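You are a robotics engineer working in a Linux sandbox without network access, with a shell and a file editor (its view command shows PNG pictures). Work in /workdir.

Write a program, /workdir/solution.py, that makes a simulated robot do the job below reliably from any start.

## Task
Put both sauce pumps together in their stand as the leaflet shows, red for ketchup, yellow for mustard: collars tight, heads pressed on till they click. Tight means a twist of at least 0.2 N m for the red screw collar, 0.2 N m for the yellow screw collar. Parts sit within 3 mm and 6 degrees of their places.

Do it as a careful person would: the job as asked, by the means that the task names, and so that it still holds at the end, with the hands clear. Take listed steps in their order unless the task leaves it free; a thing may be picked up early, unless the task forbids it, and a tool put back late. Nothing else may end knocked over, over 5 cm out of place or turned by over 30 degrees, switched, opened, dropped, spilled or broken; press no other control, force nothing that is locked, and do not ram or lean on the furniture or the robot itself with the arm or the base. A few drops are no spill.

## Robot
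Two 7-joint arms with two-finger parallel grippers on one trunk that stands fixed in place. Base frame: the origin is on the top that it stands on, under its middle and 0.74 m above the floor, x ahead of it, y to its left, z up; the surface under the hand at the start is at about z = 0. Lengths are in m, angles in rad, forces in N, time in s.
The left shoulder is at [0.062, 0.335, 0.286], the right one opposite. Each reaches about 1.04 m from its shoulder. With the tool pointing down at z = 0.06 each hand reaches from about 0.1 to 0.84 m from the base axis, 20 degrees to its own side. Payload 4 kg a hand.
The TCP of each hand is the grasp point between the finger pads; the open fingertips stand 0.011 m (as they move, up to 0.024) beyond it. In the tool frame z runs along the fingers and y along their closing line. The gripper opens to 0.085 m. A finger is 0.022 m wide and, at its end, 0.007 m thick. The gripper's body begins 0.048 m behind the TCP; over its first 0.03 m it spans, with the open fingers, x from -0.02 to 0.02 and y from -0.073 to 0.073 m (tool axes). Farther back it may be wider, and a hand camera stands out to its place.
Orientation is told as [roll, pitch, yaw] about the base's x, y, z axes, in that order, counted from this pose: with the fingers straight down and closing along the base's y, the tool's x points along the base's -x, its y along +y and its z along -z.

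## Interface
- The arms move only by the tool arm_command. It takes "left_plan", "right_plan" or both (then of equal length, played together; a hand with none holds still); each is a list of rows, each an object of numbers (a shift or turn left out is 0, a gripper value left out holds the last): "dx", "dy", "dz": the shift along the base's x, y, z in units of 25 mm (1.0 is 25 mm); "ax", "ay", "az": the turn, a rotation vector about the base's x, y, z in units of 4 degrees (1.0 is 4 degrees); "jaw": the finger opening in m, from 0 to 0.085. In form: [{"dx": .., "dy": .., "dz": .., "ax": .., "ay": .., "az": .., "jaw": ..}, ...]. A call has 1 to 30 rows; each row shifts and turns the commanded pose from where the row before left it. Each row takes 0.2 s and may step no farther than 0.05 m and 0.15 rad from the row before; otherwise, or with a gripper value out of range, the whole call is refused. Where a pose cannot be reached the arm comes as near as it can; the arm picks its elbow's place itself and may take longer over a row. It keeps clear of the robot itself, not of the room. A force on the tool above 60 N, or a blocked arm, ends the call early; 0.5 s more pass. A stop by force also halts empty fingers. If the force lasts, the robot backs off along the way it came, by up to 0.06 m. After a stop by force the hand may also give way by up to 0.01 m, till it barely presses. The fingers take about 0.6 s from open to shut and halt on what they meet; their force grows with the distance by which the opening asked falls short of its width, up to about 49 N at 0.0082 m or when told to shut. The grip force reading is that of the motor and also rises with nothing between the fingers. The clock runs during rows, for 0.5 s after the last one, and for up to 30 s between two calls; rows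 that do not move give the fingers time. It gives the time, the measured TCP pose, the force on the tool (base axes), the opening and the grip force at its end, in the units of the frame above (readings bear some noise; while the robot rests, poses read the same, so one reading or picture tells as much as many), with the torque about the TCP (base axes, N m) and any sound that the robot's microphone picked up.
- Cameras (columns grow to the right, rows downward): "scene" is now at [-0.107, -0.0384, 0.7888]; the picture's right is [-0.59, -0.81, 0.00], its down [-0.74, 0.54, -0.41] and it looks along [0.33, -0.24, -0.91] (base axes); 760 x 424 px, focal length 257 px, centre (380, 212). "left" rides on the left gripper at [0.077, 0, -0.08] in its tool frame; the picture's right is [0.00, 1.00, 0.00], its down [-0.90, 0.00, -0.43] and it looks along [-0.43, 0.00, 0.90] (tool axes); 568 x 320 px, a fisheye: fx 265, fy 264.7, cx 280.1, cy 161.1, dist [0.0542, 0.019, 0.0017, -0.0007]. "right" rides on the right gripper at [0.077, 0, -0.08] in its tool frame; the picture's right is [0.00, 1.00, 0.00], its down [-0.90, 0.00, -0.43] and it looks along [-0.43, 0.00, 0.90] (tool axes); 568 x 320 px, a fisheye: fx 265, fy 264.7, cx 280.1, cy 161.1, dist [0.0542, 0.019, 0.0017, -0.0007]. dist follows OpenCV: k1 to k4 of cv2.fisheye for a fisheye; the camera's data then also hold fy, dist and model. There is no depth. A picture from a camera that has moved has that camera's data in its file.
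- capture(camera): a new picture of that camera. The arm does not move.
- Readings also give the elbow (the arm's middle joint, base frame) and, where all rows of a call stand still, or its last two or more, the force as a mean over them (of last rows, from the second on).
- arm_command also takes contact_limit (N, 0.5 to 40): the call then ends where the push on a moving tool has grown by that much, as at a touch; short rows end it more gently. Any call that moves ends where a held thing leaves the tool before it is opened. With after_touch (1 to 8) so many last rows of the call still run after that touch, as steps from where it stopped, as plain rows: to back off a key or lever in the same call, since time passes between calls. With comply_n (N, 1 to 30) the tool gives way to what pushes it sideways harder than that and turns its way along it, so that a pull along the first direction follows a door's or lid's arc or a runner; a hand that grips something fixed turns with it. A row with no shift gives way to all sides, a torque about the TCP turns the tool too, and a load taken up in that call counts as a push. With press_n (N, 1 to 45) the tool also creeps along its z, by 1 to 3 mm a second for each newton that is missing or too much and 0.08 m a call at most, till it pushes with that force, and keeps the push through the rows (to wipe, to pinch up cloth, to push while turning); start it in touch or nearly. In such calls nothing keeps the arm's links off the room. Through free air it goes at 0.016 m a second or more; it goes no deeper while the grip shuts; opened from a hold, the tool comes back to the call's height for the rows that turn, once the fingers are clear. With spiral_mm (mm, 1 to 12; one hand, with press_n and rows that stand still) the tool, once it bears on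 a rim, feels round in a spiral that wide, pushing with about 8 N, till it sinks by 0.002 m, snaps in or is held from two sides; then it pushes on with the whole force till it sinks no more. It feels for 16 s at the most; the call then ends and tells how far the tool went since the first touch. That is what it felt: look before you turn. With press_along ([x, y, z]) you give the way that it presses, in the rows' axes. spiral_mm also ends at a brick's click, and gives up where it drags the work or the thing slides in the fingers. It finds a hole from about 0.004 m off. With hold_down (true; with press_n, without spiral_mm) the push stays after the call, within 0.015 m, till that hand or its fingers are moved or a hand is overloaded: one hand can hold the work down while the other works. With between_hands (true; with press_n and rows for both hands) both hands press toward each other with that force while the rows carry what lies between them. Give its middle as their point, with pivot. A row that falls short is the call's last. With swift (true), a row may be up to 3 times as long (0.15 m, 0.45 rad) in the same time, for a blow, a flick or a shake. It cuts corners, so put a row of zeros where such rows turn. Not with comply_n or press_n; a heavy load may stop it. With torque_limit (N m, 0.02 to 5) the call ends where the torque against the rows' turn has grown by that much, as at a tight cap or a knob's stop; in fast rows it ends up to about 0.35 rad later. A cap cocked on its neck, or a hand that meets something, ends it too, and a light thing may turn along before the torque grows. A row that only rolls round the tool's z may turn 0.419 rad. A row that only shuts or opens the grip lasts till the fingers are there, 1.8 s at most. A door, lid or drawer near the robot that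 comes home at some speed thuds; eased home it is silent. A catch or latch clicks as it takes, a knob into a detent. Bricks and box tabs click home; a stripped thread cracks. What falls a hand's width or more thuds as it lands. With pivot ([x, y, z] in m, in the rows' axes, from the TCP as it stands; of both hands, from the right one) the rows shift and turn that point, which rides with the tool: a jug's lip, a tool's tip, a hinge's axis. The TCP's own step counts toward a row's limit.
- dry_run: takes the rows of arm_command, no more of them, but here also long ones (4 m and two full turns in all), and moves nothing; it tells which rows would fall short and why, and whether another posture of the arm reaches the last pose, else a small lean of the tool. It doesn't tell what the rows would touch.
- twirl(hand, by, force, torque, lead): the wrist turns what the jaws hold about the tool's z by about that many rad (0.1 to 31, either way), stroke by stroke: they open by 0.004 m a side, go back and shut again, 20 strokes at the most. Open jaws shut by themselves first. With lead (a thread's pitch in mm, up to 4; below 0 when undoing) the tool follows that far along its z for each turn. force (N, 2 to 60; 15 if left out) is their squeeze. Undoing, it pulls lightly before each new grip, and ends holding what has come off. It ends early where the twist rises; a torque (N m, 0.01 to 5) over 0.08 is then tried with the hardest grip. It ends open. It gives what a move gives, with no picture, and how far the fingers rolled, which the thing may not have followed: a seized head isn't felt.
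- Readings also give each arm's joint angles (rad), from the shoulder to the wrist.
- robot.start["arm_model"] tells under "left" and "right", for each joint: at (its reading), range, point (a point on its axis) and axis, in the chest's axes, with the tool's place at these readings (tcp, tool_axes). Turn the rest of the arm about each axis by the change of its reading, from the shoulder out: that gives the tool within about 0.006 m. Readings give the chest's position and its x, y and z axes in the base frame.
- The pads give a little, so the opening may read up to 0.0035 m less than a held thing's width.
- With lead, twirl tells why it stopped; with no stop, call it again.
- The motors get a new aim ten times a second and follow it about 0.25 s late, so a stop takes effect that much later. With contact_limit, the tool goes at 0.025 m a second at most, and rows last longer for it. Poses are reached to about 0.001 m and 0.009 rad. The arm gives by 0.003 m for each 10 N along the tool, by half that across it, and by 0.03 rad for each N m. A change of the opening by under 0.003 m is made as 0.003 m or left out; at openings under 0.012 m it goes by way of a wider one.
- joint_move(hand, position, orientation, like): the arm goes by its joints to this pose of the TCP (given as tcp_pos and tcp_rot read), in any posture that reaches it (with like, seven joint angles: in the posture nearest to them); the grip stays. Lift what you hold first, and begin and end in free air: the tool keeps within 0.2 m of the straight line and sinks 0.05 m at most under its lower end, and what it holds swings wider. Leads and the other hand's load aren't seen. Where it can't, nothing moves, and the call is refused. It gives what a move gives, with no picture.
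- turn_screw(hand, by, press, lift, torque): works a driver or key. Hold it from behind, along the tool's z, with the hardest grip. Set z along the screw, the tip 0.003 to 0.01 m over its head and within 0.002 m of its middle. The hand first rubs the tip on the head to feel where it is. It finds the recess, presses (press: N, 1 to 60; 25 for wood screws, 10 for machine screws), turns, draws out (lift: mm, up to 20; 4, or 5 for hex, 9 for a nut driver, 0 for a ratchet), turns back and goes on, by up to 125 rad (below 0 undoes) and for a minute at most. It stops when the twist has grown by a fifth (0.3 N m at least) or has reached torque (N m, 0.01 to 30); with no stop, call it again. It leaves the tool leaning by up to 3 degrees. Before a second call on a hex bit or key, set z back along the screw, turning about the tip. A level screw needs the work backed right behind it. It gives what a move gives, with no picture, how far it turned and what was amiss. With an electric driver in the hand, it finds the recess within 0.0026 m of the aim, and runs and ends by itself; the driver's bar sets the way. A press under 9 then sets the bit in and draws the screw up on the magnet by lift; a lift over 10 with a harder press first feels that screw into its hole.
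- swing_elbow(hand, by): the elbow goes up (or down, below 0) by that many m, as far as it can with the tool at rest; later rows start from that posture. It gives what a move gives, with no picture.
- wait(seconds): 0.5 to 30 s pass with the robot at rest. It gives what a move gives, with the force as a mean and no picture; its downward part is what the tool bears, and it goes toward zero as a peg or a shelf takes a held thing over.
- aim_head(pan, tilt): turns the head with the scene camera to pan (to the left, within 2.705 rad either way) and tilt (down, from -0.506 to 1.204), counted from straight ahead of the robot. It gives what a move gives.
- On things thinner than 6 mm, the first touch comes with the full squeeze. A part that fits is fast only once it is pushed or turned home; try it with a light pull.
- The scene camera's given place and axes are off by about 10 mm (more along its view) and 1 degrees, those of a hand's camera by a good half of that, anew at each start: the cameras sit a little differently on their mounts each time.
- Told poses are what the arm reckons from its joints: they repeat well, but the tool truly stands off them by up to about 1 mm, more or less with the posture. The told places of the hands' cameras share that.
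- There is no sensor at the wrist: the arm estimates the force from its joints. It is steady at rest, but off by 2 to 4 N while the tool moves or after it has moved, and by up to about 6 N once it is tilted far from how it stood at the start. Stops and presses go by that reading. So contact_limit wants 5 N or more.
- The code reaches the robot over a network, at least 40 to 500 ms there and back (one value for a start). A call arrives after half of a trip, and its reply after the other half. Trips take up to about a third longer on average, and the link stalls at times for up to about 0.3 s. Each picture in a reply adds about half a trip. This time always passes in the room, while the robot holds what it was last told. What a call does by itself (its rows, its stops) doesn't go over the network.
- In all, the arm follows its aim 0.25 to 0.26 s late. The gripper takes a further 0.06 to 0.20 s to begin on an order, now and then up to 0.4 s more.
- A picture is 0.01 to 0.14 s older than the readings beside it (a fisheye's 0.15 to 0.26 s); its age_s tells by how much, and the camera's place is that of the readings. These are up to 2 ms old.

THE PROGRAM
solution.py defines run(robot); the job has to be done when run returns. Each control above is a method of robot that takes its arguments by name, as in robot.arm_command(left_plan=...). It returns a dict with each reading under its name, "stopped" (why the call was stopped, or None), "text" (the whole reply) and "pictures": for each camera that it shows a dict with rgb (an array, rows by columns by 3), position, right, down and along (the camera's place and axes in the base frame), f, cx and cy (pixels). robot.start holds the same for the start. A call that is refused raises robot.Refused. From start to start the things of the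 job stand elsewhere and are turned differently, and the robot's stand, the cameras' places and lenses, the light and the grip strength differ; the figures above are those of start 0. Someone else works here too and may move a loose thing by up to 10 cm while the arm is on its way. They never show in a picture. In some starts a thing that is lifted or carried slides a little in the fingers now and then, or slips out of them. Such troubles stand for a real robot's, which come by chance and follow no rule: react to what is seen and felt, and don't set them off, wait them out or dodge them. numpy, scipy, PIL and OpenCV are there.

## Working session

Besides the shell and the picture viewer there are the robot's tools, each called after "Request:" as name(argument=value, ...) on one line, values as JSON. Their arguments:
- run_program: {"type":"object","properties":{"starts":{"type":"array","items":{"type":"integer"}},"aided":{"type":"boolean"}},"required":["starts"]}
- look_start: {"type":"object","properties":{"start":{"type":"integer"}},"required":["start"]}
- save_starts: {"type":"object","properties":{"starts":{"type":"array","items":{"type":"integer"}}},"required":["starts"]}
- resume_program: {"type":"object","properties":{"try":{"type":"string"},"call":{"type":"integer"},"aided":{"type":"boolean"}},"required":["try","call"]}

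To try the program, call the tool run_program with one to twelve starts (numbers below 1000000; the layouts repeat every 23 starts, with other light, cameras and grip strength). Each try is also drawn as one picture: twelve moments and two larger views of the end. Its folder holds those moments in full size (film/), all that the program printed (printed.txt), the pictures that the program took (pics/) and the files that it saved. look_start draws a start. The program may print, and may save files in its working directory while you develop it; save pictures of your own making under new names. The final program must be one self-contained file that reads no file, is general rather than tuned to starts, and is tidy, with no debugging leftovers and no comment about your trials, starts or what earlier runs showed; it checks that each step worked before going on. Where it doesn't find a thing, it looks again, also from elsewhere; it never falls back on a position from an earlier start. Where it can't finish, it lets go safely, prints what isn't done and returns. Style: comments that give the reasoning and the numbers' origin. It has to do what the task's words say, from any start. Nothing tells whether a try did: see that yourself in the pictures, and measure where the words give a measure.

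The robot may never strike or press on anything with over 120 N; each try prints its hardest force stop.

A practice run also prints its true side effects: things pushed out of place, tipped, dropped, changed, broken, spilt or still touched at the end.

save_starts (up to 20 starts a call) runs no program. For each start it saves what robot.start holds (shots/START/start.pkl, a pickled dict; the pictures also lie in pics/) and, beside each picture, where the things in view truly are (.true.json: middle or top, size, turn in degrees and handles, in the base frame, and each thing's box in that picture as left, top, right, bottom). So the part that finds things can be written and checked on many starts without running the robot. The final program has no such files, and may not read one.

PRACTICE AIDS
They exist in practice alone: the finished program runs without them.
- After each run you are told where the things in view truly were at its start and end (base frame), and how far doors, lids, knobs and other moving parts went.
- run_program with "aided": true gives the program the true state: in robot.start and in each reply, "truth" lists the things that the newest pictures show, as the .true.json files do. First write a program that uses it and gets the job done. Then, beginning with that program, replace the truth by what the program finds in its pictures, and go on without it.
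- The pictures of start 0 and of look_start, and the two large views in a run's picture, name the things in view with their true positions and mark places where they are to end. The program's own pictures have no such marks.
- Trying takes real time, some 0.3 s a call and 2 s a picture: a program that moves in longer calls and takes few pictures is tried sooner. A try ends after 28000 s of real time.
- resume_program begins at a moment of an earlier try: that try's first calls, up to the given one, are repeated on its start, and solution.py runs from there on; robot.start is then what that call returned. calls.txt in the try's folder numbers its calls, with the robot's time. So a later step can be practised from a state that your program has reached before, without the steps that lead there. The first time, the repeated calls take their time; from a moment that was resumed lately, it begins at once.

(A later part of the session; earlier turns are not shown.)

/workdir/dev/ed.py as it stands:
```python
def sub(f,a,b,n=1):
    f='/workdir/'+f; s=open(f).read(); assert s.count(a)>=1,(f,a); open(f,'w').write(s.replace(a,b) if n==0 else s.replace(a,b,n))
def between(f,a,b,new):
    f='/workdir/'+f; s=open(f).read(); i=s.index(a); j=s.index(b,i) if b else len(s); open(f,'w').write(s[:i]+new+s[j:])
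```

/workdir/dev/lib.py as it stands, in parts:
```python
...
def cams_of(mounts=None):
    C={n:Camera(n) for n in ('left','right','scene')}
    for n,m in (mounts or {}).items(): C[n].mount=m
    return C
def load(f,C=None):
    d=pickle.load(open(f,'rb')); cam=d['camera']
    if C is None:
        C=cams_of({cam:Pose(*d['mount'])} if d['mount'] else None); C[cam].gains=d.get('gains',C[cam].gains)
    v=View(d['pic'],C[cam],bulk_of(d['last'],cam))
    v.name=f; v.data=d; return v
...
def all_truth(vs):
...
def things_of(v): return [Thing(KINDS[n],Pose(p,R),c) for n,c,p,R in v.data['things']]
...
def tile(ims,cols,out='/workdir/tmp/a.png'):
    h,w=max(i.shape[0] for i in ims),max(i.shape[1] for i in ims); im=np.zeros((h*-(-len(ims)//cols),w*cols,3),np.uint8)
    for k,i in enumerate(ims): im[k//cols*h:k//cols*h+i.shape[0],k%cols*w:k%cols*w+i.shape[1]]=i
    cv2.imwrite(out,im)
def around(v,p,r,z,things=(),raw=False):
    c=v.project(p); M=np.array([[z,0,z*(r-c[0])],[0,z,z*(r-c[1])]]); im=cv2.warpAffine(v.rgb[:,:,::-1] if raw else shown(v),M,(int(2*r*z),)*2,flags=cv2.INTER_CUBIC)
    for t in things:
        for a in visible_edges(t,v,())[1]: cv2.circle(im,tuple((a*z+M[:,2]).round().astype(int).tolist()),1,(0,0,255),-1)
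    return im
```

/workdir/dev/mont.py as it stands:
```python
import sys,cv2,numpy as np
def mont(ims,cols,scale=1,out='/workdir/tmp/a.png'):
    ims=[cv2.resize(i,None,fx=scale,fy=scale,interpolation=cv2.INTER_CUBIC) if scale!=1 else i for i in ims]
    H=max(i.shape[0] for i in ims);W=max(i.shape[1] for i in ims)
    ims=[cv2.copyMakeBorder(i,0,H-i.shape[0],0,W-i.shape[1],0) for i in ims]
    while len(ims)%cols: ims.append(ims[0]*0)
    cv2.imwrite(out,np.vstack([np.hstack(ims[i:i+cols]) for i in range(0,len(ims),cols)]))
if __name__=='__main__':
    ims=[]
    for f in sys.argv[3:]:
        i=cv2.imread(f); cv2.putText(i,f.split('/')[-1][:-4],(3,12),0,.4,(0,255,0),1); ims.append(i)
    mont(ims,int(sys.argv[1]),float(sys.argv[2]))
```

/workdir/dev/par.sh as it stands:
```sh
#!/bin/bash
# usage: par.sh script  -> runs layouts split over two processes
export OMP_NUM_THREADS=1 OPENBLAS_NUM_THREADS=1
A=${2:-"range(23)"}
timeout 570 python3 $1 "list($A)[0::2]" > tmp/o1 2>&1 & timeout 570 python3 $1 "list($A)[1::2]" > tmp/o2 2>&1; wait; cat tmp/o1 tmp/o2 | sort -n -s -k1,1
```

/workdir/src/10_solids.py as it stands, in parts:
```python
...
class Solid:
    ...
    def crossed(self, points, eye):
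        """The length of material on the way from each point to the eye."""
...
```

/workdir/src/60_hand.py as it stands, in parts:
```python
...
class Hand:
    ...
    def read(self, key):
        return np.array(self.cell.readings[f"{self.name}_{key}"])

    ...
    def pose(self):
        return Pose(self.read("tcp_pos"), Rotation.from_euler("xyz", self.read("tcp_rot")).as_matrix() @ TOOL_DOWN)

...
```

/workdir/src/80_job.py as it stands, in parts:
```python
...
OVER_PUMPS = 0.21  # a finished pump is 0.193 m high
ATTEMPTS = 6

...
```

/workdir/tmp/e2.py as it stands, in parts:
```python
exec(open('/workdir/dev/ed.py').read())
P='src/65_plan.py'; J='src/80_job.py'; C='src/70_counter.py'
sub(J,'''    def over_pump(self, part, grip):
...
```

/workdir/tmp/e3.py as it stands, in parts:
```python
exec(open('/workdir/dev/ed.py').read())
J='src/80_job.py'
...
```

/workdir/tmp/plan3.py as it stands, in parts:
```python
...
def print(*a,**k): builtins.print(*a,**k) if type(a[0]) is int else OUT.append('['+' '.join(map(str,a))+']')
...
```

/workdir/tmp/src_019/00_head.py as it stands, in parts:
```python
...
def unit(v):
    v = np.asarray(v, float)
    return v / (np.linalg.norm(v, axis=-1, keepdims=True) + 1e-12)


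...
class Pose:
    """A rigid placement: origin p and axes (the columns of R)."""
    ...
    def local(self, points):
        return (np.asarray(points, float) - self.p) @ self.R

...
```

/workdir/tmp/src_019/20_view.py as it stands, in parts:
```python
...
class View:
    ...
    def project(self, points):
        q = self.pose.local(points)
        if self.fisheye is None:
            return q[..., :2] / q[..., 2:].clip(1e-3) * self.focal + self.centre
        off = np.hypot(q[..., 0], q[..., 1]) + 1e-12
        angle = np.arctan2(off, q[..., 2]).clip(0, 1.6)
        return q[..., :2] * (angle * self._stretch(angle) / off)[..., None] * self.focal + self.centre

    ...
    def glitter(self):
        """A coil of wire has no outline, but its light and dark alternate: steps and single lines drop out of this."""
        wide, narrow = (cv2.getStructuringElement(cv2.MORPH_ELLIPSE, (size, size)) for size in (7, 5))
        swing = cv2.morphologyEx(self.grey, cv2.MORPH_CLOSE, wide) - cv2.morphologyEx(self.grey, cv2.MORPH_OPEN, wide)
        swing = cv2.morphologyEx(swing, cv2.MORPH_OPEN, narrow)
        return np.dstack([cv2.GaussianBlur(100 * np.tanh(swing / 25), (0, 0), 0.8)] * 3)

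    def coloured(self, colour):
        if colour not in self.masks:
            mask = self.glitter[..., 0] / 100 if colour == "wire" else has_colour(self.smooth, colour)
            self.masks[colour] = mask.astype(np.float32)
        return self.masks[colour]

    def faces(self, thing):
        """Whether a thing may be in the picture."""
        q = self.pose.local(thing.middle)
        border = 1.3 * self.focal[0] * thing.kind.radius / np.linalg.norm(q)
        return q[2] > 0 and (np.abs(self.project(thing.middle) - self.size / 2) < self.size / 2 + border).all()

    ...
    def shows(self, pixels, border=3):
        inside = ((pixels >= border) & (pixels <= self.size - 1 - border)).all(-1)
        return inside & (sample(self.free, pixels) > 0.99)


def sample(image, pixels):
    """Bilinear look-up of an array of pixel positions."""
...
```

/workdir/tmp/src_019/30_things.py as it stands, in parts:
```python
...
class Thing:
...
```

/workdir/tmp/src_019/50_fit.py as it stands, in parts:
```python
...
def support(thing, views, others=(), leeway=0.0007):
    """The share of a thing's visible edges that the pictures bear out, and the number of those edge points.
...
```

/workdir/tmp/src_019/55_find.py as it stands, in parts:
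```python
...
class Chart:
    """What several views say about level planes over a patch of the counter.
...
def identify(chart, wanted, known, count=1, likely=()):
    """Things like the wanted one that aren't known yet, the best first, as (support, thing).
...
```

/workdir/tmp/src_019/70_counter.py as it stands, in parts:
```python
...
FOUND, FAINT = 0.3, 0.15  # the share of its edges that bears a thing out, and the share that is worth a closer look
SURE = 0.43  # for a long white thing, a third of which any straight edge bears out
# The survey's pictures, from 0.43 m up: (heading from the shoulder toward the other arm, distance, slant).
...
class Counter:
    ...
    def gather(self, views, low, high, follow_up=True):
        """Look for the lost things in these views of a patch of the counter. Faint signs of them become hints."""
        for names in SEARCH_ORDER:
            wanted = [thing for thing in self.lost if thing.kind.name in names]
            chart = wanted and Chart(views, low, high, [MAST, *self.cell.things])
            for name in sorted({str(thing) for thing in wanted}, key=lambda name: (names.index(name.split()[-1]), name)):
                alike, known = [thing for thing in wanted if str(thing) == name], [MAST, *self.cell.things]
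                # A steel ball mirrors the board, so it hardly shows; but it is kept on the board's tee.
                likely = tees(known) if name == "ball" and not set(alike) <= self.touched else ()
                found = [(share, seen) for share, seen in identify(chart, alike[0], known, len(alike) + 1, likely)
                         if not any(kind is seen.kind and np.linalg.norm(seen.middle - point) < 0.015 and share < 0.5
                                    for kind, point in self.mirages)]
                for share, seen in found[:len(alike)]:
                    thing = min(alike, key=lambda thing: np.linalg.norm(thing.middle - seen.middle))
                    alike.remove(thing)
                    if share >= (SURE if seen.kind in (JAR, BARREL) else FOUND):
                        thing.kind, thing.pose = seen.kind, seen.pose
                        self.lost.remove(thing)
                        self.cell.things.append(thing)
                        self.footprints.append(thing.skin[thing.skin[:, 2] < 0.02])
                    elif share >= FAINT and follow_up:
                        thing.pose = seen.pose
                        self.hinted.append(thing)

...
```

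```bash
cd /workdir && sed -i '/self.dbg = /d' src/80_job.py && for k in head plunger collar barrel jar; do echo $k; K=$k dev/par.sh tmp/insp.py "range(2)" 2>&1 | sort | awk '/seated False|none|TRUE \([2-9]|TRUE \([1-9][0-9]|tilt [2-9]/' | head -24; done; python dev/final.py 019 | head -40
```

```text
head
018_start101 189 [-1.  -1.3  4.5] tilt 3.2 seated False TRUE (4, 184) 
018_start101 193 [-0.9 -1.9  4. ] tilt 3.2 seated False TRUE (4, 184) 
018_start101 195 [ 0.1 -0.7  0.2] tilt 4.0 seated True TRUE (4, 181) 
018_start101 199 [ 0.2 -0.3  0.4] tilt 2.3 seated True TRUE (3, 180) 
018_start101 207 [-1.4 -0.6  4.1] tilt 6.6 seated False TRUE (7, 178) 
018_start101 211 [-1.3 -0.7  3.5] tilt 6.8 seated False TRUE (7, 178) 
018_start101 213 [-1.1 -0.3  0.7] tilt 4.9 seated True TRUE (5, 176) 
018_start101 217 [-0.6 -0.8  0.5] tilt 2.4 seated True TRUE (2, 177) 
018_start102 143 [ 0.1 -0.7  0.1] tilt 1.8 seated True TRUE (3, 180) 
018_start104 160 [-0.1  0.1 -0.4] tilt 2.2 seated True TRUE (3, 179) 
018_start104 168 [ 0.3 -0.6 -0.7] tilt 2.3 seated True TRUE (3, 178) 
018_start107 172 [1.6 0.6 0.6] tilt 3.7 seated True TRUE (4, 180) 
018_start107 176 [1.6 1.6 0.4] tilt 1.3 seated True TRUE (3, 180) 
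018_start107 180 [1.5 0.9 0.3] tilt 1.0 seated True TRUE (3, 180) 
018_start107 188 [-0.3  0.1  1.1] tilt 3.5 seated True TRUE (4, 181) 
018_start107 192 [-0.3  0.6  1.3] tilt 0.9 seated True TRUE (2, 180) 
018_start108 161 [0.7 1.2 4. ] tilt 1.7 seated False TRUE (4, 181) 
018_start108 165 [0.3 0.9 3.7] tilt 3.8 seated False TRUE (4, 181) 
018_start108 167 [ 0.3  0.3 -0.8] tilt 3.5 seated True TRUE (4, 176) 
018_start108 171 [ 0.5 -0.7 -0.4] tilt 1.6 seated True TRUE (2, 177) 
018_start108 179 [ 0.6 -0.7  4.9] tilt 0.2 seated False TRUE (1, 183) 
018_start108 183 [ 0.7 -0.9  3.6] tilt 1.1 seated False TRUE (1, 183) 
018_start108 185 [ 0.8 -0.9  0.4] tilt 2.5 seated True TRUE (3, 180) 
018_start110 166 [ 0.  -0.4 -0.3] tilt 1.3 seated True TRUE (2, 178) 
plunger
018_start101 146 [-0.4  0.1  2.8] tilt 0.6 seated False TRUE (1, 146) 
018_start101 150 [-0.5 -0.1  2.8] tilt 0.2 seated False TRUE (1, 146) 
018_start102 113 [-0.4 -0.3  4.4] tilt 0.6 seated False TRUE (1, 147) 
018_start102 117 [-0.2  0.2  4.5] tilt 1.3 seated False TRUE (1, 147) 
018_start104 118 [ 0.9 -0.5  0.8] tilt 1.0 seated True TRUE (2, 142) 
018_start107 129 [ 0.1 -0.5  3.6] tilt 2.1 seated False TRUE (2, 146) 
018_start107 133 [ 0.3 -0.3  3.6] tilt 2.3 seated False TRUE (2, 146) 
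018_start108 110 [-0.2 -0.1  5. ] tilt 0.8 seated False TRUE (1, 148) 
018_start108 114 [0.1 0.3 5.4] tilt 1.3 seated False TRUE (1, 148) 
018_start110 115 [-0.2 -0.5  7.7] tilt 0.7 seated False TRUE (1, 150) 
018_start110 119 [0.5 0.1 6.5] tilt 0.4 seated False TRUE (1, 150) 
018_start110 132 [-0.6  0.2  0.5] tilt 0.9 seated True TRUE (2, 142) 
018_start114 155 [-0.5 -0.6  5.1] tilt 0.5 seated False TRUE (1, 148) 
018_start114 159 [-1.1 -1.4  5.2] tilt 1.3 seated False TRUE (1, 148) 
018_start93 138 [ 0.8 -0.6 -0.9] tilt 2.5 seated True TRUE (2, 142) 
018_start93 143 [ 0.1  0.2 -0.4] tilt 2.5 seated True TRUE (2, 142) 
018_start97 110 [-0.6 -0.1  7.2] tilt 1.7 seated False TRUE (2, 149) 
018_start97 114 [-0.5 -0.4  5.9] tilt 1.9 seated False TRUE (2, 149) 
018_start97 128 [-0.1  0.4  0.5] tilt 3.0 seated True TRUE (3, 142) 
019_start102 125 [0.2 0.3 5.4] tilt 3.4 seated False TRUE (3, 147) 
019_start102 129 [-0.4  0.3  3.6] tilt 3.7 seated False TRUE (3, 147) 
019_start105 115 [-0.3 -0.2  3. ] tilt 1.1 seated False TRUE (0, 144) 
019_start105 119 [-0.2 -0.1  2.8] tilt 0.9 seated False TRUE (0, 144) 
019_start119 114 [-0.2 -0.   4.6] tilt 2.1 seated False TRUE (2, 146) 
collar
barrel
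019_start121 63 [ 0.5 -0.8 10.7] tilt 0.7 seated False TRUE (3, 82) 
019_start121 67 none TRUE (3, 82) 
019_start136 63 [ 1.2 -0.2  2.6] tilt 1.3 seated False TRUE (8, 75) 
019_start136 67 [1.1 0.9 3.2] tilt 1.3 seated False TRUE (8, 75) 
jar
102 r jar(0.2 0.9 0) lid(0.2 0.9 -0) plu(0.2 0.9 0) col(0.2 0.9 0) hea(0.2 0.3 0 y0)
102 y jar(0.1 0.2 0) lid(0.1 0.2 -0) plu(0.1 0.2 0) col(0.1 0.2 0) hea(0.1 -0.4 1 t2 y0)
105 r jar(0.0 0.0 0) lid(0.0 0.0 -0) plu(0.0 0.0 0 t1) col(0.0 0.0 0) hea(0.0 -0.5 0 t1 y-1)
105 y jar(-1.0 -1.0 0) lid(-1.0 -1.0 -0) plu(-1.0 -1.0 0) col(-1.0 -1.0 0) hea(-2.0 -1.5 -1 t3 y-1)
112 r jar(0.0 1.0 0) lid(0.0 1.0 -0) plu(0.0 1.0 0) col(0.0 1.0 0) hea(0.0 0.5 1 t3 y0)
112 y jar(0.0 -1.0 0) lid(0.0 -1.0 -0) plu(1.0 -1.0 0) col(0.0 -1.0 0) hea(1.0 -1.5 1 t2 y0)
117 r jar(-0.5 0.2 0) lid(-0.5 0.2 -0) plu(0.2 -0.5 0) col(-0.5 0.2 0) hea(-0.5 -0.4 0 t1 y-1)
117 y jar(0.1 0.2 0) lid(0.1 0.2 -0) plu(-0.6 -0.5 0) col(0.1 0.2 0) hea(-0.6 -1.1 0 y0)
119 r jar(0.2 0.9 0) lid(-0.5 0.2 -0) plu(0.2 0.9 0) col(-0.5 0.2 0) hea(0.2 0.3 1 t2 y0)
119 y jar(1.5 -1.2 0) lid(0.8 -1.9 -0) plu(0.8 -1.9 0) col(0.8 -1.9 0) hea(0.1 -1.8 -1 t1 y0)
121 r jar(0.2 0.9 0) lid(-4.8 0.2 2 t8)
121 y jar(0.1 0.2 0) lid(0.1 0.2 -0) plu(0.8 0.9 0) col(0.1 0.2 0) hea(1.5 1.0 1 t3 y0)
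123 r jar(1.0 1.0 0) lid(1.0 1.0 -0) plu(2.0 1.0 0 t1) col(1.0 1.0 0) hea(2.0 0.5 0 t2 y-1)
123 y jar(0.0 -1.0 0) lid(0.0 -1.0 -0) plu(0.0 -1.0 0) col(0.0 -1.0 0) hea(0.0 -1.5 -1 t2 y0)
126 r jar(0.2 0.9 0) lid(-0.5 1.6 -0) plu(0.2 2.3 0) col(-0.5 1.6 0) hea(0.2 1.7 1 t1 y0)
126 y jar(0.1 0.2 0) lid(0.1 0.2 -0) plu(0.1 0.2 0) col(0.1 0.2 0) hea(0.1 -0.4 1 t1 y0)
129 r jar(-0.1 0.2 0) lid(-0.1 0.2 -0) plu(-0.1 0.2 0) col(-0.1 0.2 0) hea(0.6 0.3 1 t1 y0)
129 y jar(-0.2 0.9 0) lid(-0.2 0.9 -0) plu(-0.9 1.6 0 t1) col(-0.2 0.9 0) hea(-0.9 1.0 1 t1 y0)
134 r jar(-0.5 0.2 0) lid(-0.5 0.2 -0) plu(-1.3 0.9 0) col(-0.5 0.2 0) hea(-1.3 0.3 1 t2 y0)
134 y jar(-0.6 0.9 0) lid(-1.3 1.6 -0) plu(-1.3 1.6 0) col(-1.3 1.6 0) hea(-2.0 1.7 1 t2 y0)
135 r jar(1.0 -1.0 0) lid(1.0 -1.0 -0) plu(1.0 -1.0 0) col(1.0 -1.0 0) hea(1.0 -0.5 1 t2 y0)
135 y jar(1.0 -0.0 0) lid(0.0 -0.0 -0) plu(1.0 -0.0 0) col(0.0 -0.0 0) hea(2.0 -0.5 -1 t2 y1)
136 r jar(0.2 -0.5 0) lid(-4.1 0.9 2 t8)
136 y jar(-0.6 0.9 0) lid(-0.6 0.9 -0)
```

```bash
cd /workdir && for r in 123 135; do grep -B9 -A12 "TROUBLE the spring slipped" runs/019_start$r/log.txt | cut -c1-190; echo; done; grep -B4 -A3 "TROUBLE the spring is not" runs/019_start134/log.txt | cut -c1-190
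```

```text
1254s #635 v134 ===== yellow spring cpu 152
1254s #635 v134  take spring left [911 274 20] lean 30 cost 3 grip 7 open 38
1261s #638 v135   review spring True 0.28/48 moved [0.0 0.0 0.0] err[-2.8 1.8 -0.0] tilt 0.0/0
1265s #641 v136   review spring True 0.24/78 moved [0.0 0.0 0.0] err[-2.8 1.8 -0.0] tilt 0.0/0
1271s #645 v137   review spring True 0.15/81 moved [0.0 0.0 0.0] err[-2.8 1.8 -0.0] tilt 0.0/0
1280s #651 v138   load 0.40/50 moved [0.0 0.0 0.0] [0.0 0.0 0.0] err[-1.6 -0.9 0.5] tilt 0.0/1
1280s #651 v138  taken, gap [18.5]
1280s #651 v138  leave spring at barrel [498 151 69] lean 30 drop 36
1284s #652 v138     joint_move {'hand': 'left'} STOP d): the held thing left the tool HEARD thud, thud [-0.7 -2.0 -1.1]
1284s #652 v138 TROUBLE the spring slipped out of the fingers
1287s #654 v138 ===== yellow spring cpu 154
1310s #667 v142 gather 1 wanted; lost | spring [739 164 9] 90
1310s #667 v142  take spring left [739 164 9] lean 30 cost 7 grip 19 open 27
1326s #672 v143   review spring True 0.49/52 moved [0.0 0.0 0.0] err[-1.2 -0.6 -0.3] tilt 90.0/90
1330s #675 v144   review spring True 0.42/69 moved [0.0 0.0 0.0] err[-1.2 -0.6 -0.3] tilt 90.0/90
1336s #679 v145   review spring True 0.37/65 moved [0.0 0.0 0.0] err[-1.2 -0.6 -0.3] tilt 90.0/90
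1345s #685 v146   load 0.16/38 moved [0.0 0.0 0.0] [0.0 0.0 0.0] err[-1.2 -0.3 -0.2] tilt 90.0/90
1345s #685 v146  taken, gap [18.5]
1345s #685 v146  leave spring at barrel [498 151 69] lean 60 drop 36
1358s #692 v147   load 0.10/43 moved [0.0 0.0 0.0] [0.0 0.0 0.0] err[-1.0 0.7 0.8] tilt 0.2/178
1358s #692 v147   host barrel 0.90/19 moved [0.1 0.4 -0.2] -0.1 err[-0.4 0.1 -0.7] tilt 0.0/0
1362s #695 v148   load 0.06/37 moved [0.0 0.0 0.0] [0.0 0.0 0.0] err[-0.2 0.2 0.2] tilt 0.2/178

1134s #706 v133   lower True from [0.7 1.0 30.2][-0.0 0.1 0.1] M[-0.05 -0.31 -0.15] to [0.7 -0.3 0.2] F [-0.4 1.3 2.9]
1142s #713 v134   host barrel 0.96/56 moved [0.6 0.1 -0.1] 0.1 err[-0.4 -0.7 -0.6] tilt 0.1/0
1142s #713 v134   in bore spring
1144s #714 v134 ===== yellow spring cpu 145
1144s #714 v134  take spring right [78 212 20] lean 30 cost 4 grip 7 open 38
1173s #720 v135   review spring True 0.69/48 moved [0.0 0.0 0.0] err[-0.1 -0.1 -0.0] tilt 0.0/0
1177s #723 v136   review spring True 0.42/68 moved [0.0 0.0 0.0] err[-0.1 -0.1 -0.0] tilt 0.0/0
1181s #727 v137   review spring True 0.47/53 moved [0.0 0.0 0.0] err[-0.1 -0.1 -0.0] tilt 0.0/0
1185s #730 v137     arm_command {} STOP d): the held thing left the tool HEARD None [-1.9 -0.1 -1.7]
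1185s #730 v137 TROUBLE the spring slipped out of the fingers
1189s #732 v137 ===== yellow spring cpu 159
1222s #749 v141 gather 1 wanted; lost | spring [77 212 20] 0
1222s #749 v141  take spring right [77 212 20] lean 30 cost 3 grip 8 open 38
1254s #756 v142   review spring True 0.44/47 moved [0.0 0.0 0.0] err[-2.1 -0.4 -0.0] tilt 0.0/0
1258s #759 v143   review spring True 0.32/74 moved [0.0 0.0 0.0] err[-2.1 -0.4 -0.0] tilt 0.0/0
1262s #763 v144   review spring True 0.31/63 moved [0.0 0.0 0.0] err[-2.1 -0.4 -0.0] tilt 0.0/0
1269s #769 v145   load 0.59/16 moved [0.0 0.0 0.0] [0.0 0.0 0.0] err[0.1 0.4 -0.2] tilt 0.0/1
1269s #769 v145  taken, gap [18.0]
1269s #769 v145  leave spring at barrel [499 150 69] lean 30 drop 36
1275s #774 v146   load 0.47/49 moved [0.0 0.0 0.0] [0.0 0.0 0.0] err[0.8 1.0 -0.2] tilt 0.2/1
1275s #774 v146   host barrel 0.95/55 moved [-0.1 -0.5 0.2] 0.1 err[-0.3 -0.3 -0.3] tilt 0.1/0
1277s #777 v147   load 0.46/53 moved [0.0 0.0 0.0] [0.0 0.0 0.0] err[0.7 0.9 -0.2] tilt 0.2/1

648s #390 v85   in bore ball
650s #391 v85 ===== red spring cpu 77
650s #391 v85  take spring right [352 -209 20] lean 0 cost 1 grip 1 open 38
657s #394 v86   review spring False 0.08/33 moved [0.0 0.0 0.0] err[-97.3 -483.6 -0.0] tilt 0.0/0
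657s #394 v86 TROUBLE the spring is not where it was
659s #395 v86 ===== red spring cpu 78
675s #407 v90 gather 1 wanted; lost spring
700s #421 v94 gather 1 wanted; lost spring
700s #421 v94  take spring right [856 -268 20] lean 30 cost 3 grip 7 open 38
717s #426 v95   review spring False 0.11/26 moved [0.0 0.0 0.0] err[0.0 0.0 -0.0] tilt 0.0/0
717s #426 v95 TROUBLE the spring is not where it was
720s #427 v95 ===== red spring cpu 85
740s #439 v99 gather 2 wanted; lost | spring [609 -121 15] 90 | spring [856 -268 20] 0
740s #439 v99  take spring right [609 -121 15] lean 20 cost 9 grip 27 open 27
748s #442 v100   review spring False 0.16/47 moved [0.0 0.0 0.0] err[-246.9 146.6 -5.3] tilt 90.0/0
748s #442 v100 TROUBLE the spring is not where it was
750s #443 v100 ===== red spring cpu 88
769s #455 v104 gather 1 wanted; lost spring
798s #469 v108 gather 1 wanted; lost spring
```

```bash
cd /workdir && grep -n -E "spring" runs/019_start134/log.txt | cut -c1-230 | sed -n '1,3p;14,40p'; cat > tmp/t.py <<'E'
exec(open('dev/lib.py').read())
ims=[]
for n,p in ((86,(352,-209,20)),(95,(856,-268,20)),(100,(609,-121,15))):
    v=load(f'runs/019_start134/v{n:03d}.pkl'); p=np.array(p)*MM
    t=min([t for t in things_of(v) if t.kind is SPRING],key=lambda t:np.linalg.norm(t.middle-p))
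    ims+=[around(v,p,50,4,[t],raw=True)]
    g=copy.copy(v); g.rgb=(v.glitter*2.5).astype(np.uint8); ims+=[around(g,p,50,4,[t],raw=True)]
vs=[load(f'runs/019_start134/v{n:03d}.pkl') for n in range(24)]
for p in ((352,-209,20),(609,-121,15)):
    p=np.array(p)*MM
    for v in sorted([v for v in vs if v.shows(v.project(p[None]),8)[0]],key=lambda v:np.linalg.norm(v.pose.p-p))[:3]: ims.append(around(v,p,25,8,[Thing(SPRING,Pose(p*[1,1,0]),'wire')],raw=True))
tile(ims,4)
E
python tmp/t.py
```

```text
121:650s #391 v85 ===== red spring cpu 77
122:650s #391 v85  take spring right [352 -209 20] lean 0 cost 1 grip 1 open 38
123:657s #394 v86   review spring False 0.08/33 moved [0.0 0.0 0.0] err[-97.3 -483.6 -0.0] tilt 0.0/0
134:748s #442 v100   review spring False 0.16/47 moved [0.0 0.0 0.0] err[-246.9 146.6 -5.3] tilt 90.0/0
135:748s #442 v100 TROUBLE the spring is not where it was
136:750s #443 v100 ===== red spring cpu 88
137:769s #455 v104 gather 1 wanted; lost spring
138:798s #469 v108 gather 1 wanted; lost spring
139:798s #469 v108  take spring right [856 -268 20] lean 30 cost 4 grip 8 open 38
140:815s #475 v109   review spring False 0.06/27 moved [0.0 0.0 0.0] err[-0.1 -0.2 -0.0] tilt 0.0/0
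141:819s #478 v110   review spring True 0.64/40 moved [0.0 0.0 0.0] err[-0.1 -0.2 -0.0] tilt 0.0/0
142:823s #482 v111   review spring True 0.63/45 moved [0.0 0.0 0.0] err[-0.1 -0.2 -0.0] tilt 0.0/0
145:832s #490 v112  leave spring at barrel [532 -107 69] lean 30 drop 30
152:862s #510 v115   in bore spring
153:864s #511 v115 ===== yellow spring cpu 95
156:929s #555 v129 gather 1 wanted; lost | spring [450 275 20] 0
157:929s #555 v129  take spring left [450 275 20] lean 0 cost 0 grip 1 open 38
158:939s #559 v130   review spring True 0.60/36 moved [0.0 0.0 0.0] err[0.6 -0.3 -0.0] tilt 0.0/0
159:943s #562 v131   review spring True 0.77/74 moved [0.0 0.0 0.0] err[0.6 -0.3 -0.0] tilt 0.0/0
160:948s #566 v132   review spring True 0.68/77 moved [0.0 0.0 0.0] err[0.6 -0.3 -0.0] tilt 0.0/0
163:956s #573 v133  leave spring at barrel [457 -33 69] lean 0 drop 32
170:983s #590 v136   in bore spring
```

View /workdir/tmp/a.png

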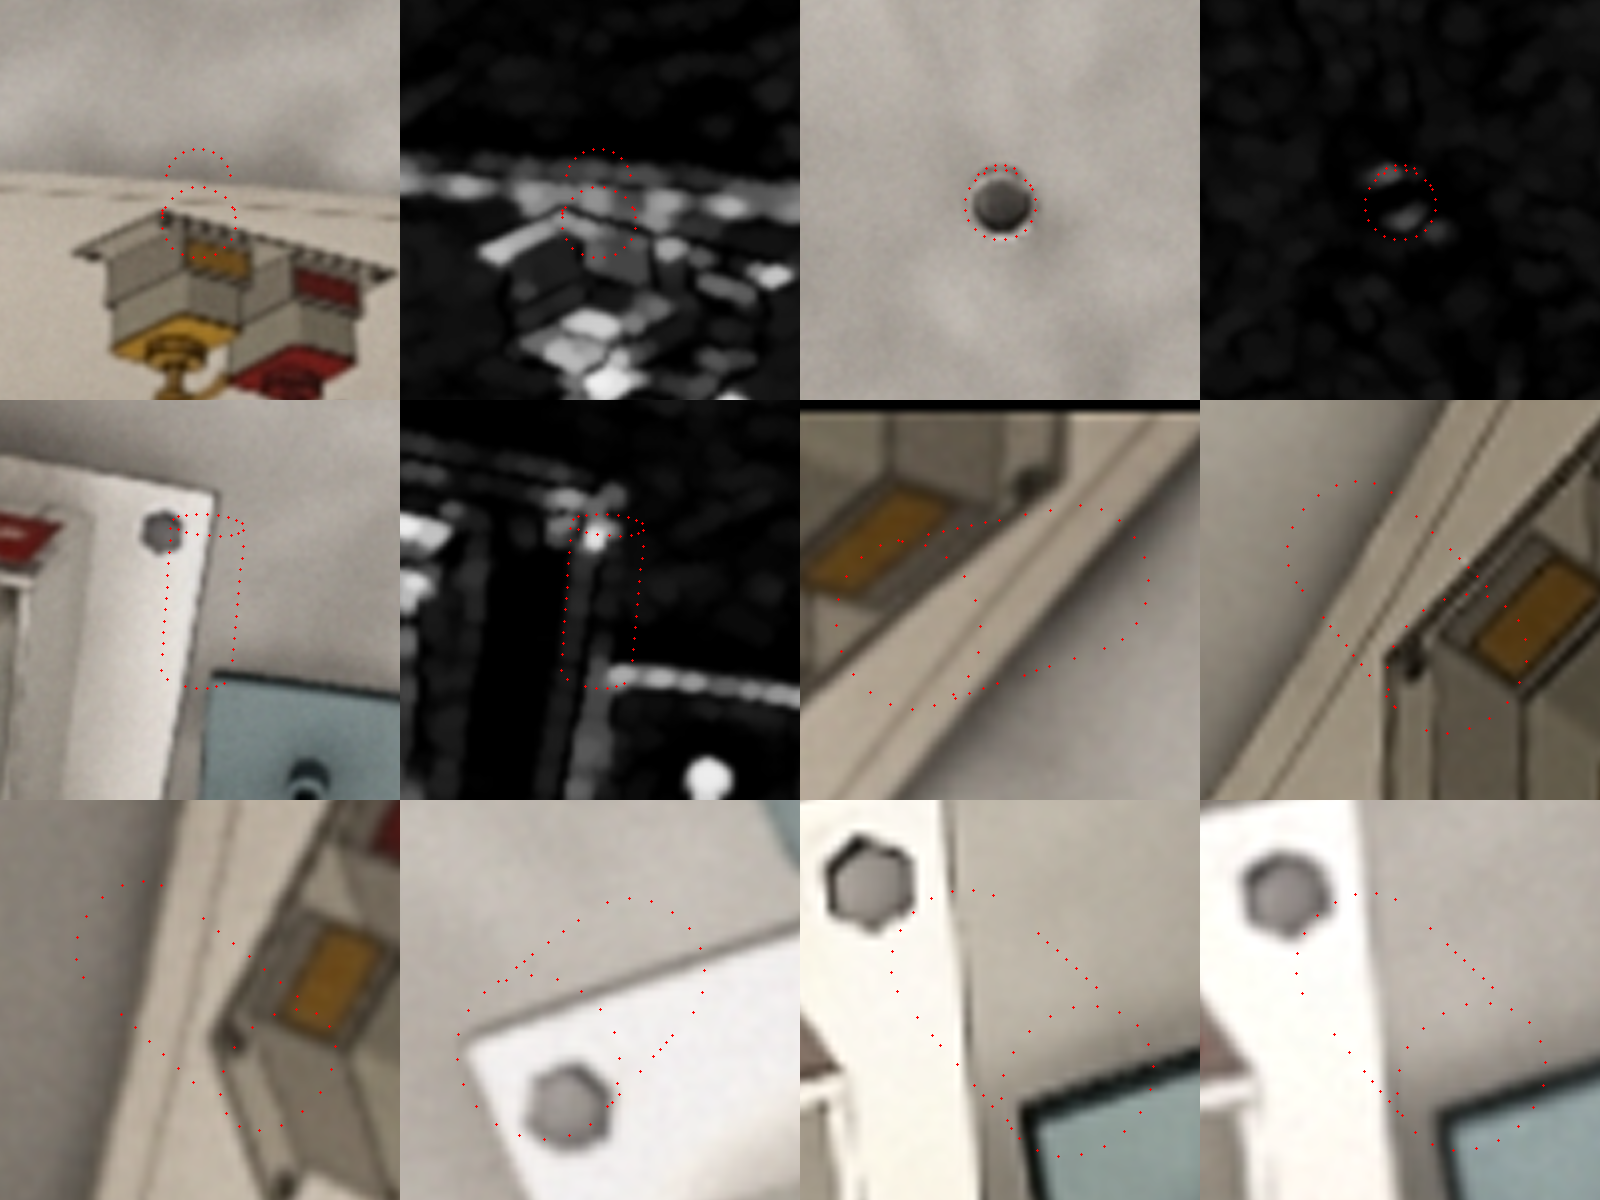

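```bash
cd /workdir && cat > tmp/spr.py <<'E'
exec(open('dev/lib.py').read())
if os.environ.get('X'): exec(os.environ['X'])
runs=sorted(glob.glob('runs/01[89]_start*'))
def fill(t,vs,others):
    out=[]
    for v in vs:
        if not v.faces(t): continue
        P=t.pose(np.outer([8,14,20,26,32],EZ)*MM); px=v.project(P)
        ok=v.shows(px)&(sum(o.crossed(P,v.pose.p) for o in others)<1e-3)
        if ok.sum()>2: out.append((np.degrees(np.arccos(abs(unit(t.middle-v.pose.p)@t.pose.axis))),sample(v.coloured('wire'),px[ok]).mean(),support(t,[v],others)[0]))
    return np.array(out).reshape(-1,3)
R=[]
for r in runs[eval(sys.argv[1])[0]::2]:
    ref={}
    for k in range(24,200):
        if len(ref)==2 or not os.path.exists(f'{r}/v{k:03d}.pkl'): break
        d=pickle.load(open(f'{r}/v{k:03d}.pkl','rb')); ref.setdefault(d['camera'],d)
    C=cams_of({c:Pose(*d['mount']) for c,d in ref.items()})
    for c,d in ref.items(): C[c].gains=d['gains']
    vs=[load(f'{r}/v{k:03d}.pkl',C) for k in range(16)]
    T=[t for t in things_of(load(f'{r}/v024.pkl')) if t.kind not in (SPRING,BALL)]
    for t in T:
        if t.kind is BOARDS[0] and support(Thing(BOARDS[1],t.pose,'blue'),vs)[0]>support(t,vs)[0]: t.kind=BOARDS[1]
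    tr=[t.true_centre for t in all_truth(vs) if t.kind is SPRING]
    known=[MAST,*T]; chart=Chart(vs,*REACH,known); s=r[5:]
    for share,t in identify(chart,Thing(SPRING,None,'wire'),known,3)[:5]:
        true=min(np.linalg.norm(t.middle-c) for c in tr)<.008; F=fill(t,chart.views,known)
        s+=f" | {'T' if true else 'f'} {share:.2f} fill {F[:,1].mean() if len(F) else -1:.2f}/{len(F)}"
        if true: R.append(F)
    print(s,flush=True)
np.save(f'/tmp/spr{sys.argv[1]}.npy',np.vstack(R))
E
dev/par.sh tmp/spr.py "range(2)" 2>&1 | sort; python - <<'E'
import numpy as np,glob
F=np.vstack([np.load(f) for f in glob.glob('/tmp/spr*.npy')])
for a,b in zip((0,8,14,20,30,45,60),(8,14,20,30,45,60,91)):
    m=(F[:,0]>=a)&(F[:,0]<b); print(a,b,m.sum(),F[m,1].mean().round(2),F[m,2].mean().round(2),np.percentile(F[m,2],10).round(2))
E
```

```text
018_start101 | T 0.44 fill 0.71/7 | T 0.37 fill 0.85/2 | f 0.11 fill 0.16/2 | f 0.08 fill 0.29/4 | f 0.05 fill 0.47/2
018_start102 | T 0.41 fill 0.63/9 | T 0.37 fill 0.69/6 | f 0.11 fill 0.32/2 | f 0.10 fill 0.49/2 | f 0.10 fill 0.29/4
018_start104 | T 0.71 fill 0.94/6 | T 0.51 fill 0.83/5 | f 0.16 fill 0.29/3 | f 0.13 fill 0.51/3 | f 0.06 fill -1.00/0
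018_start105 | T 0.34 fill 0.71/5 | T 0.20 fill 0.60/9 | f 0.14 fill 0.56/4 | f 0.07 fill 0.09/2 | f 0.07 fill 0.61/1
018_start107 | T 0.28 fill -1.00/0 | T 0.25 fill 0.94/6 | f 0.12 fill 0.70/3 | f 0.12 fill 0.67/2 | f 0.12 fill 0.42/2
018_start108 | T 0.51 fill 0.84/6 | T 0.44 fill 0.72/5 | f 0.15 fill 0.55/1 | f 0.13 fill 0.49/4
018_start110 | T 0.43 fill 0.80/10 | T 0.38 fill 0.93/7 | f 0.16 fill 0.50/3 | f 0.12 fill 0.50/3 | f 0.11 fill 0.36/3
018_start112 | T 0.41 fill 0.62/11 | T 0.30 fill 0.34/2 | f 0.18 fill 0.57/3 | f 0.18 fill 0.53/2 | f 0.12 fill 0.61/1
018_start114 | T 0.37 fill 0.71/5 | T 0.37 fill 0.55/12 | f 0.17 fill 0.38/3 | f 0.09 fill 0.58/1 | f 0.08 fill 0.30/4
018_start92 | T 0.62 fill 0.89/6 | T 0.41 fill 0.54/7 | f 0.16 fill 0.54/2 | f 0.15 fill 0.70/1 | f 0.10 fill 0.45/1
018_start93 | T 0.48 fill 0.75/6 | T 0.47 fill 0.76/9 | f 0.12 fill 0.50/3 | f 0.09 fill 0.65/1 | f 0.08 fill 0.26/4
018_start97 | T 0.24 fill 0.70/8 | T 0.21 fill 0.65/10 | f 0.09 fill 0.16/4 | f 0.07 fill 0.89/1
019_start102 | T 0.39 fill 0.66/9 | T 0.34 fill 0.77/6 | f 0.12 fill 0.51/2 | f 0.10 fill 0.30/4 | f 0.08 fill 0.47/3
019_start105 | T 0.43 fill 0.62/6 | T 0.40 fill 0.61/8 | f 0.15 fill 0.60/5 | f 0.12 fill 0.38/3 | f 0.10 fill 0.77/1
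019_start112 | T 0.40 fill 0.59/10 | T 0.33 fill 0.42/2 | f 0.16 fill 0.48/3 | f 0.15 fill 0.48/2 | f 0.12 fill 0.55/4
019_start117 | T 0.31 fill 0.59/4 | T 0.29 fill 0.60/9 | f 0.15 fill 0.52/1 | f 0.12 fill 0.30/4 | f 0.09 fill -1.00/0
019_start119 | f 0.27 fill 0.63/6 | T 0.27 fill 0.58/6 | f 0.18 fill 0.39/2 | f 0.15 fill 0.60/6 | f 0.09 fill 0.28/4
019_start121 | T 0.52 fill 0.76/11 | T 0.42 fill 0.84/6 | f 0.14 fill 0.48/4 | f 0.11 fill 0.34/4 | f 0.08 fill -1.00/0
019_start123 | T 0.45 fill 0.67/6 | T 0.35 fill 0.45/9 | f 0.18 fill 0.53/4 | f 0.07 fill 0.38/2 | f 0.07 fill 0.58/1
019_start126 | T 0.40 fill 0.81/10 | T 0.36 fill 0.73/6 | f 0.14 fill 0.59/3 | f 0.13 fill 0.34/4 | f 0.05 fill -1.00/0
019_start129 | T 0.43 fill 0.70/8 | T 0.40 fill 0.64/10 | f 0.05 fill 0.45/1 | f 0.05 fill 0.29/4 | f 0.05 fill -1.00/0
019_start134 | T 0.42 fill 0.63/10 | f 0.34 fill -1.00/0 | T 0.29 fill 0.77/4 | f 0.14 fill 0.45/2 | f 0.10 fill 0.30/4
019_start135 | T 0.53 fill 0.78/11 | T 0.46 fill 0.80/2 | f 0.18 fill 0.58/3 | f 0.16 fill 0.82/2 | f 0.13 fill 0.71/4
019_start136 | T 0.46 fill 0.78/7 | T 0.40 fill 0.76/9 | f 0.10 fill 0.52/4 | f 0.10 fill 0.31/4 | f 0.09 fill -1.00/0
0 8 8 0.57 0.19 0.08
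8 14 20 0.89 0.35 0.23
14 20 27 0.93 0.42 0.29
20 30 47 0.78 0.39 0.17
30 45 110 0.63 0.42 0.23
45 60 106 0.64 0.4 0.15
60 91 10 0.81 0.64 0.41
```

```bash
cd /workdir && for f in runs/01[789]_*/log.txt; do grep -B3 -A9 "TROUBLE the .* slipped" $f | grep -E "slipped|left the tool|gather|taken" | cut -c1-150 | sed "s|^|${f:5:12} |"; done; cat tmp/slides.py | head -30
```

```text
017_start72/ 1117s #667 v138     joint_move {'hand': 'right'} STOP stopped (right hand): the held thing left the tool HEARD None [-0.4 -2.7 0.5]
017_start72/ 1117s #667 v138 TROUBLE the red plunger slipped out of the fingers
017_start72/ 1135s #681 v142 gather 1 wanted; lost red plunger
017_start72/ 1167s #699 v146 gather 1 wanted; lost red plunger
017_start72/ 1235s #745 v161 gather 1 wanted; lost red plunger
017_start72/ 1309s #797 v177 gather 1 wanted; lost red plunger
018_start101 433s #219 v49     arm_command {} STOP d): the held thing left the tool HEARD None [-0.1 0.8 0.7]
018_start101 433s #219 v49 TROUBLE the jar slipped out of the fingers
018_start101 434s #220 v49     arm_command {} STOP d): the held thing left the tool HEARD None [0.2 -1.6 1.2]
018_start101 434s #220 v49 TROUBLE the left arm was stopped: stopped in row 1 (right hand): the held thing left the tool; the commanded pose is now the measured on
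018_start101 458s #234 v53 gather 1 wanted; lost | jar [458 -35 56] 0
018_start101 549s #287 v64     arm_command {} STOP d): the held thing left the tool HEARD None [0.8 1.6 -2.3]
018_start101 549s #287 v64 TROUBLE the red lid slipped out of the fingers
018_start101 573s #301 v68 gather 1 wanted; lost | red lid [856 -317 13] 0
018_start101 602s #318 v72  taken, gap [34.4]
018_start114 839s #387 v73     arm_command {} STOP d): the held thing left the tool HEARD None [-0.5 0.2 -1.0]
018_start114 839s #387 v73 TROUBLE the red lid slipped out of the fingers
018_start114 865s #401 v77 gather 1 wanted; lost | red lid [647 93 12] 0
018_start114 892s #420 v81  taken, gap [35.6]
019_start119 353s #195 v42     arm_command {} STOP d): the held thing left the tool HEARD thud [0.3 2.3 2.1]
019_start119 353s #195 v42 TROUBLE the red lid slipped out of the fingers
019_start119 374s #210 v46 gather 1 wanted; lost | red lid [832 -228 13] 0
019_start119 399s #228 v50  taken, gap [35.7]
019_start123 1280s #651 v138  taken, gap [18.5]
019_start123 1284s #652 v138     joint_move {'hand': 'left'} STOP d): the held thing left the tool HEARD thud, thud [-0.7 -2.0 -1.1]
019_start123 1284s #652 v138 TROUBLE the spring slipped out of the fingers
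019_start123 1310s #667 v142 gather 1 wanted; lost | spring [739 164 9] 90
019_start123 1345s #685 v146  taken, gap [18.5]
019_start126 216s #97 v26     arm_command {} STOP d): the held thing left the tool HEARD None [-0.2 -0.8 -0.6]
019_start126 216s #97 v26 TROUBLE the jar slipped out of the fingers
019_start126 242s #111 v30 gather 1 wanted; lost | jar [755 -381 50] 0
019_start126 276s #129 v34  taken, gap [57.9]
019_start135 680s #390 v71     arm_command {} STOP d): the held thing left the tool HEARD None [2.1 2.8 2.5]
019_start135 680s #390 v71 TROUBLE the red lid slipped out of the fingers
019_start135 703s #405 v75 gather 1 wanted; lost | red lid [1033 202 13] 0
019_start135 723s #422 v79  taken, gap [34.4]
019_start135 1185s #730 v137     arm_command {} STOP d): the held thing left the tool HEARD None [-1.9 -0.1 -1.7]
019_start135 1185s #730 v137 TROUBLE the spring slipped out of the fingers
019_start135 1222s #749 v141 gather 1 wanted; lost | spring [77 212 20] 0
019_start135 1269s #769 v145  taken, gap [18.0]
exec(open('dev/lib.py').read())
import re
tot=0
for f in sorted(glob.glob('runs/01[78]_*/log.txt')):
    lines=open(f).read().split('\n'); d=f[:-7]; cur=None; rows=[]
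    def flush():
        global tot
        if len(rows)>1 and cur not in('ball','spring'):
            tot+=1
            tr=np.array([r[1] for r in rows]); es=np.array([r[2] for r in rows])
            if np.abs(tr-tr[0]).max()>1.9 or np.abs(es-tr).max()>2.4:
                print(d[5:8],d[14:-1],cur,rows[0][0],' | '.join(f'{" ".join(f"{x:.0f}" for x in r[1]-tr[0])} t{r[3]} e{np.linalg.norm(r[2]-r[1]):.0f}' for r in rows[1:5]))
    for i,l in enumerate(lines):
        if ' take ' in l: flush(); rows=[]; cur=l.split(' take ')[1].split(' [')[0].split()[-2]
        m=re.search(r' v(\d+)   (review|load) ',l)
        if not m or cur is None or m[2]=='review' and (cur not in l or rows and rows[-1][4]): continue
        D=pickle.load(open(d+f'v{int(m[1]):03d}.pkl','rb')); T=tool_of(D['last'],D['camera'])
        e=re.search(r'err\[(.*?)\] tilt (\S+)',l)
        if not e: continue
        err=np.array(e[1].split(),float)
        c=[t for t in D['truth'] if t['name'].endswith(cur)]
        if not c: continue
        c=min(c,key=lambda t:np.linalg.norm(t['centre']-T.p)); tc=T.local(c['centre'])*1000
        row=(m[1],tc,tc+err@T.R,e[2],m[2]=='load')
        rows=[row] if m[2]=='review' else rows+[row]
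    flush()
print(tot,'carries')
```

```bash
cd /workdir && grep -rh "as was asked" runs/0[01]*/printed.txt | head -2 | cut -c1-500; cat dev/build.sh; cat > tmp/e.py <<'E'
exec(open('/workdir/dev/ed.py').read())
sub('src/70_counter.py',"if share >= (SURE if seen.kind in (JAR, BARREL) else FOUND):","if share >= (SURE if seen.kind in (JAR, BARREL) or seen.kind is SPRING and follow_up else FOUND):")
sub('src/70_counter.py',"SURE = 0.43  # for a long white thing, a third of which any straight edge bears out","SURE = 0.43  # for a long white thing, a third of which any straight edge bears out, and for a coil seen from afar")
sub('src/20_view.py','''        """Whether a thing may be in the picture."""
        q = self.pose.local(thing.middle)
''','''        """Whether a thing may show in the picture. A coil seen along its axis doesn't glitter."""
        if thing.colour == "wire" and abs(unit(thing.middle - self.pose.p) @ thing.pose.axis) > np.cos(9 * DEG):
            return False
        q = self.pose.local(thing.middle)
''')
sub('src/80_job.py','ATTEMPTS = 6','ATTEMPTS = 8')
E
python tmp/e.py
```

```text
arm_command real 1.6 t 77.6 stopped in row 4 (right hand): the force on the tool changed by as much as was asked; the commanded pose now lies on the row's line, as far along as the tool got []
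   >>  | [('right_tcp_pos', [0.4504, -0.0027, 0.1495]), ('right_tcp_rot', [-0.002, 0.004, 0.0]), ('right_contact_force', [0.5, -0.3, 2.2]), ('right_moment', [0.01, -0.05, -0.09]), ('right_finger_gap', 0.058), ('right_gripper_force', 40.7), ('stopped in row 4 (right hand)', "the force on the tool changed by as much as was asked; the commanded pose now lies on the row's line, as far along as the tool got")]
#!/bin/bash
# build.sh [final]  -> solution.py with (or without) the dev recorder and log
cd /workdir; if [ "$1" = final ]; then cat src/*.py > solution.py; else cat src/*.py dev/rec.py dev/log.py $2 > solution.py; fi; python3 -m py_compile solution.py && wc -l solution.py
```

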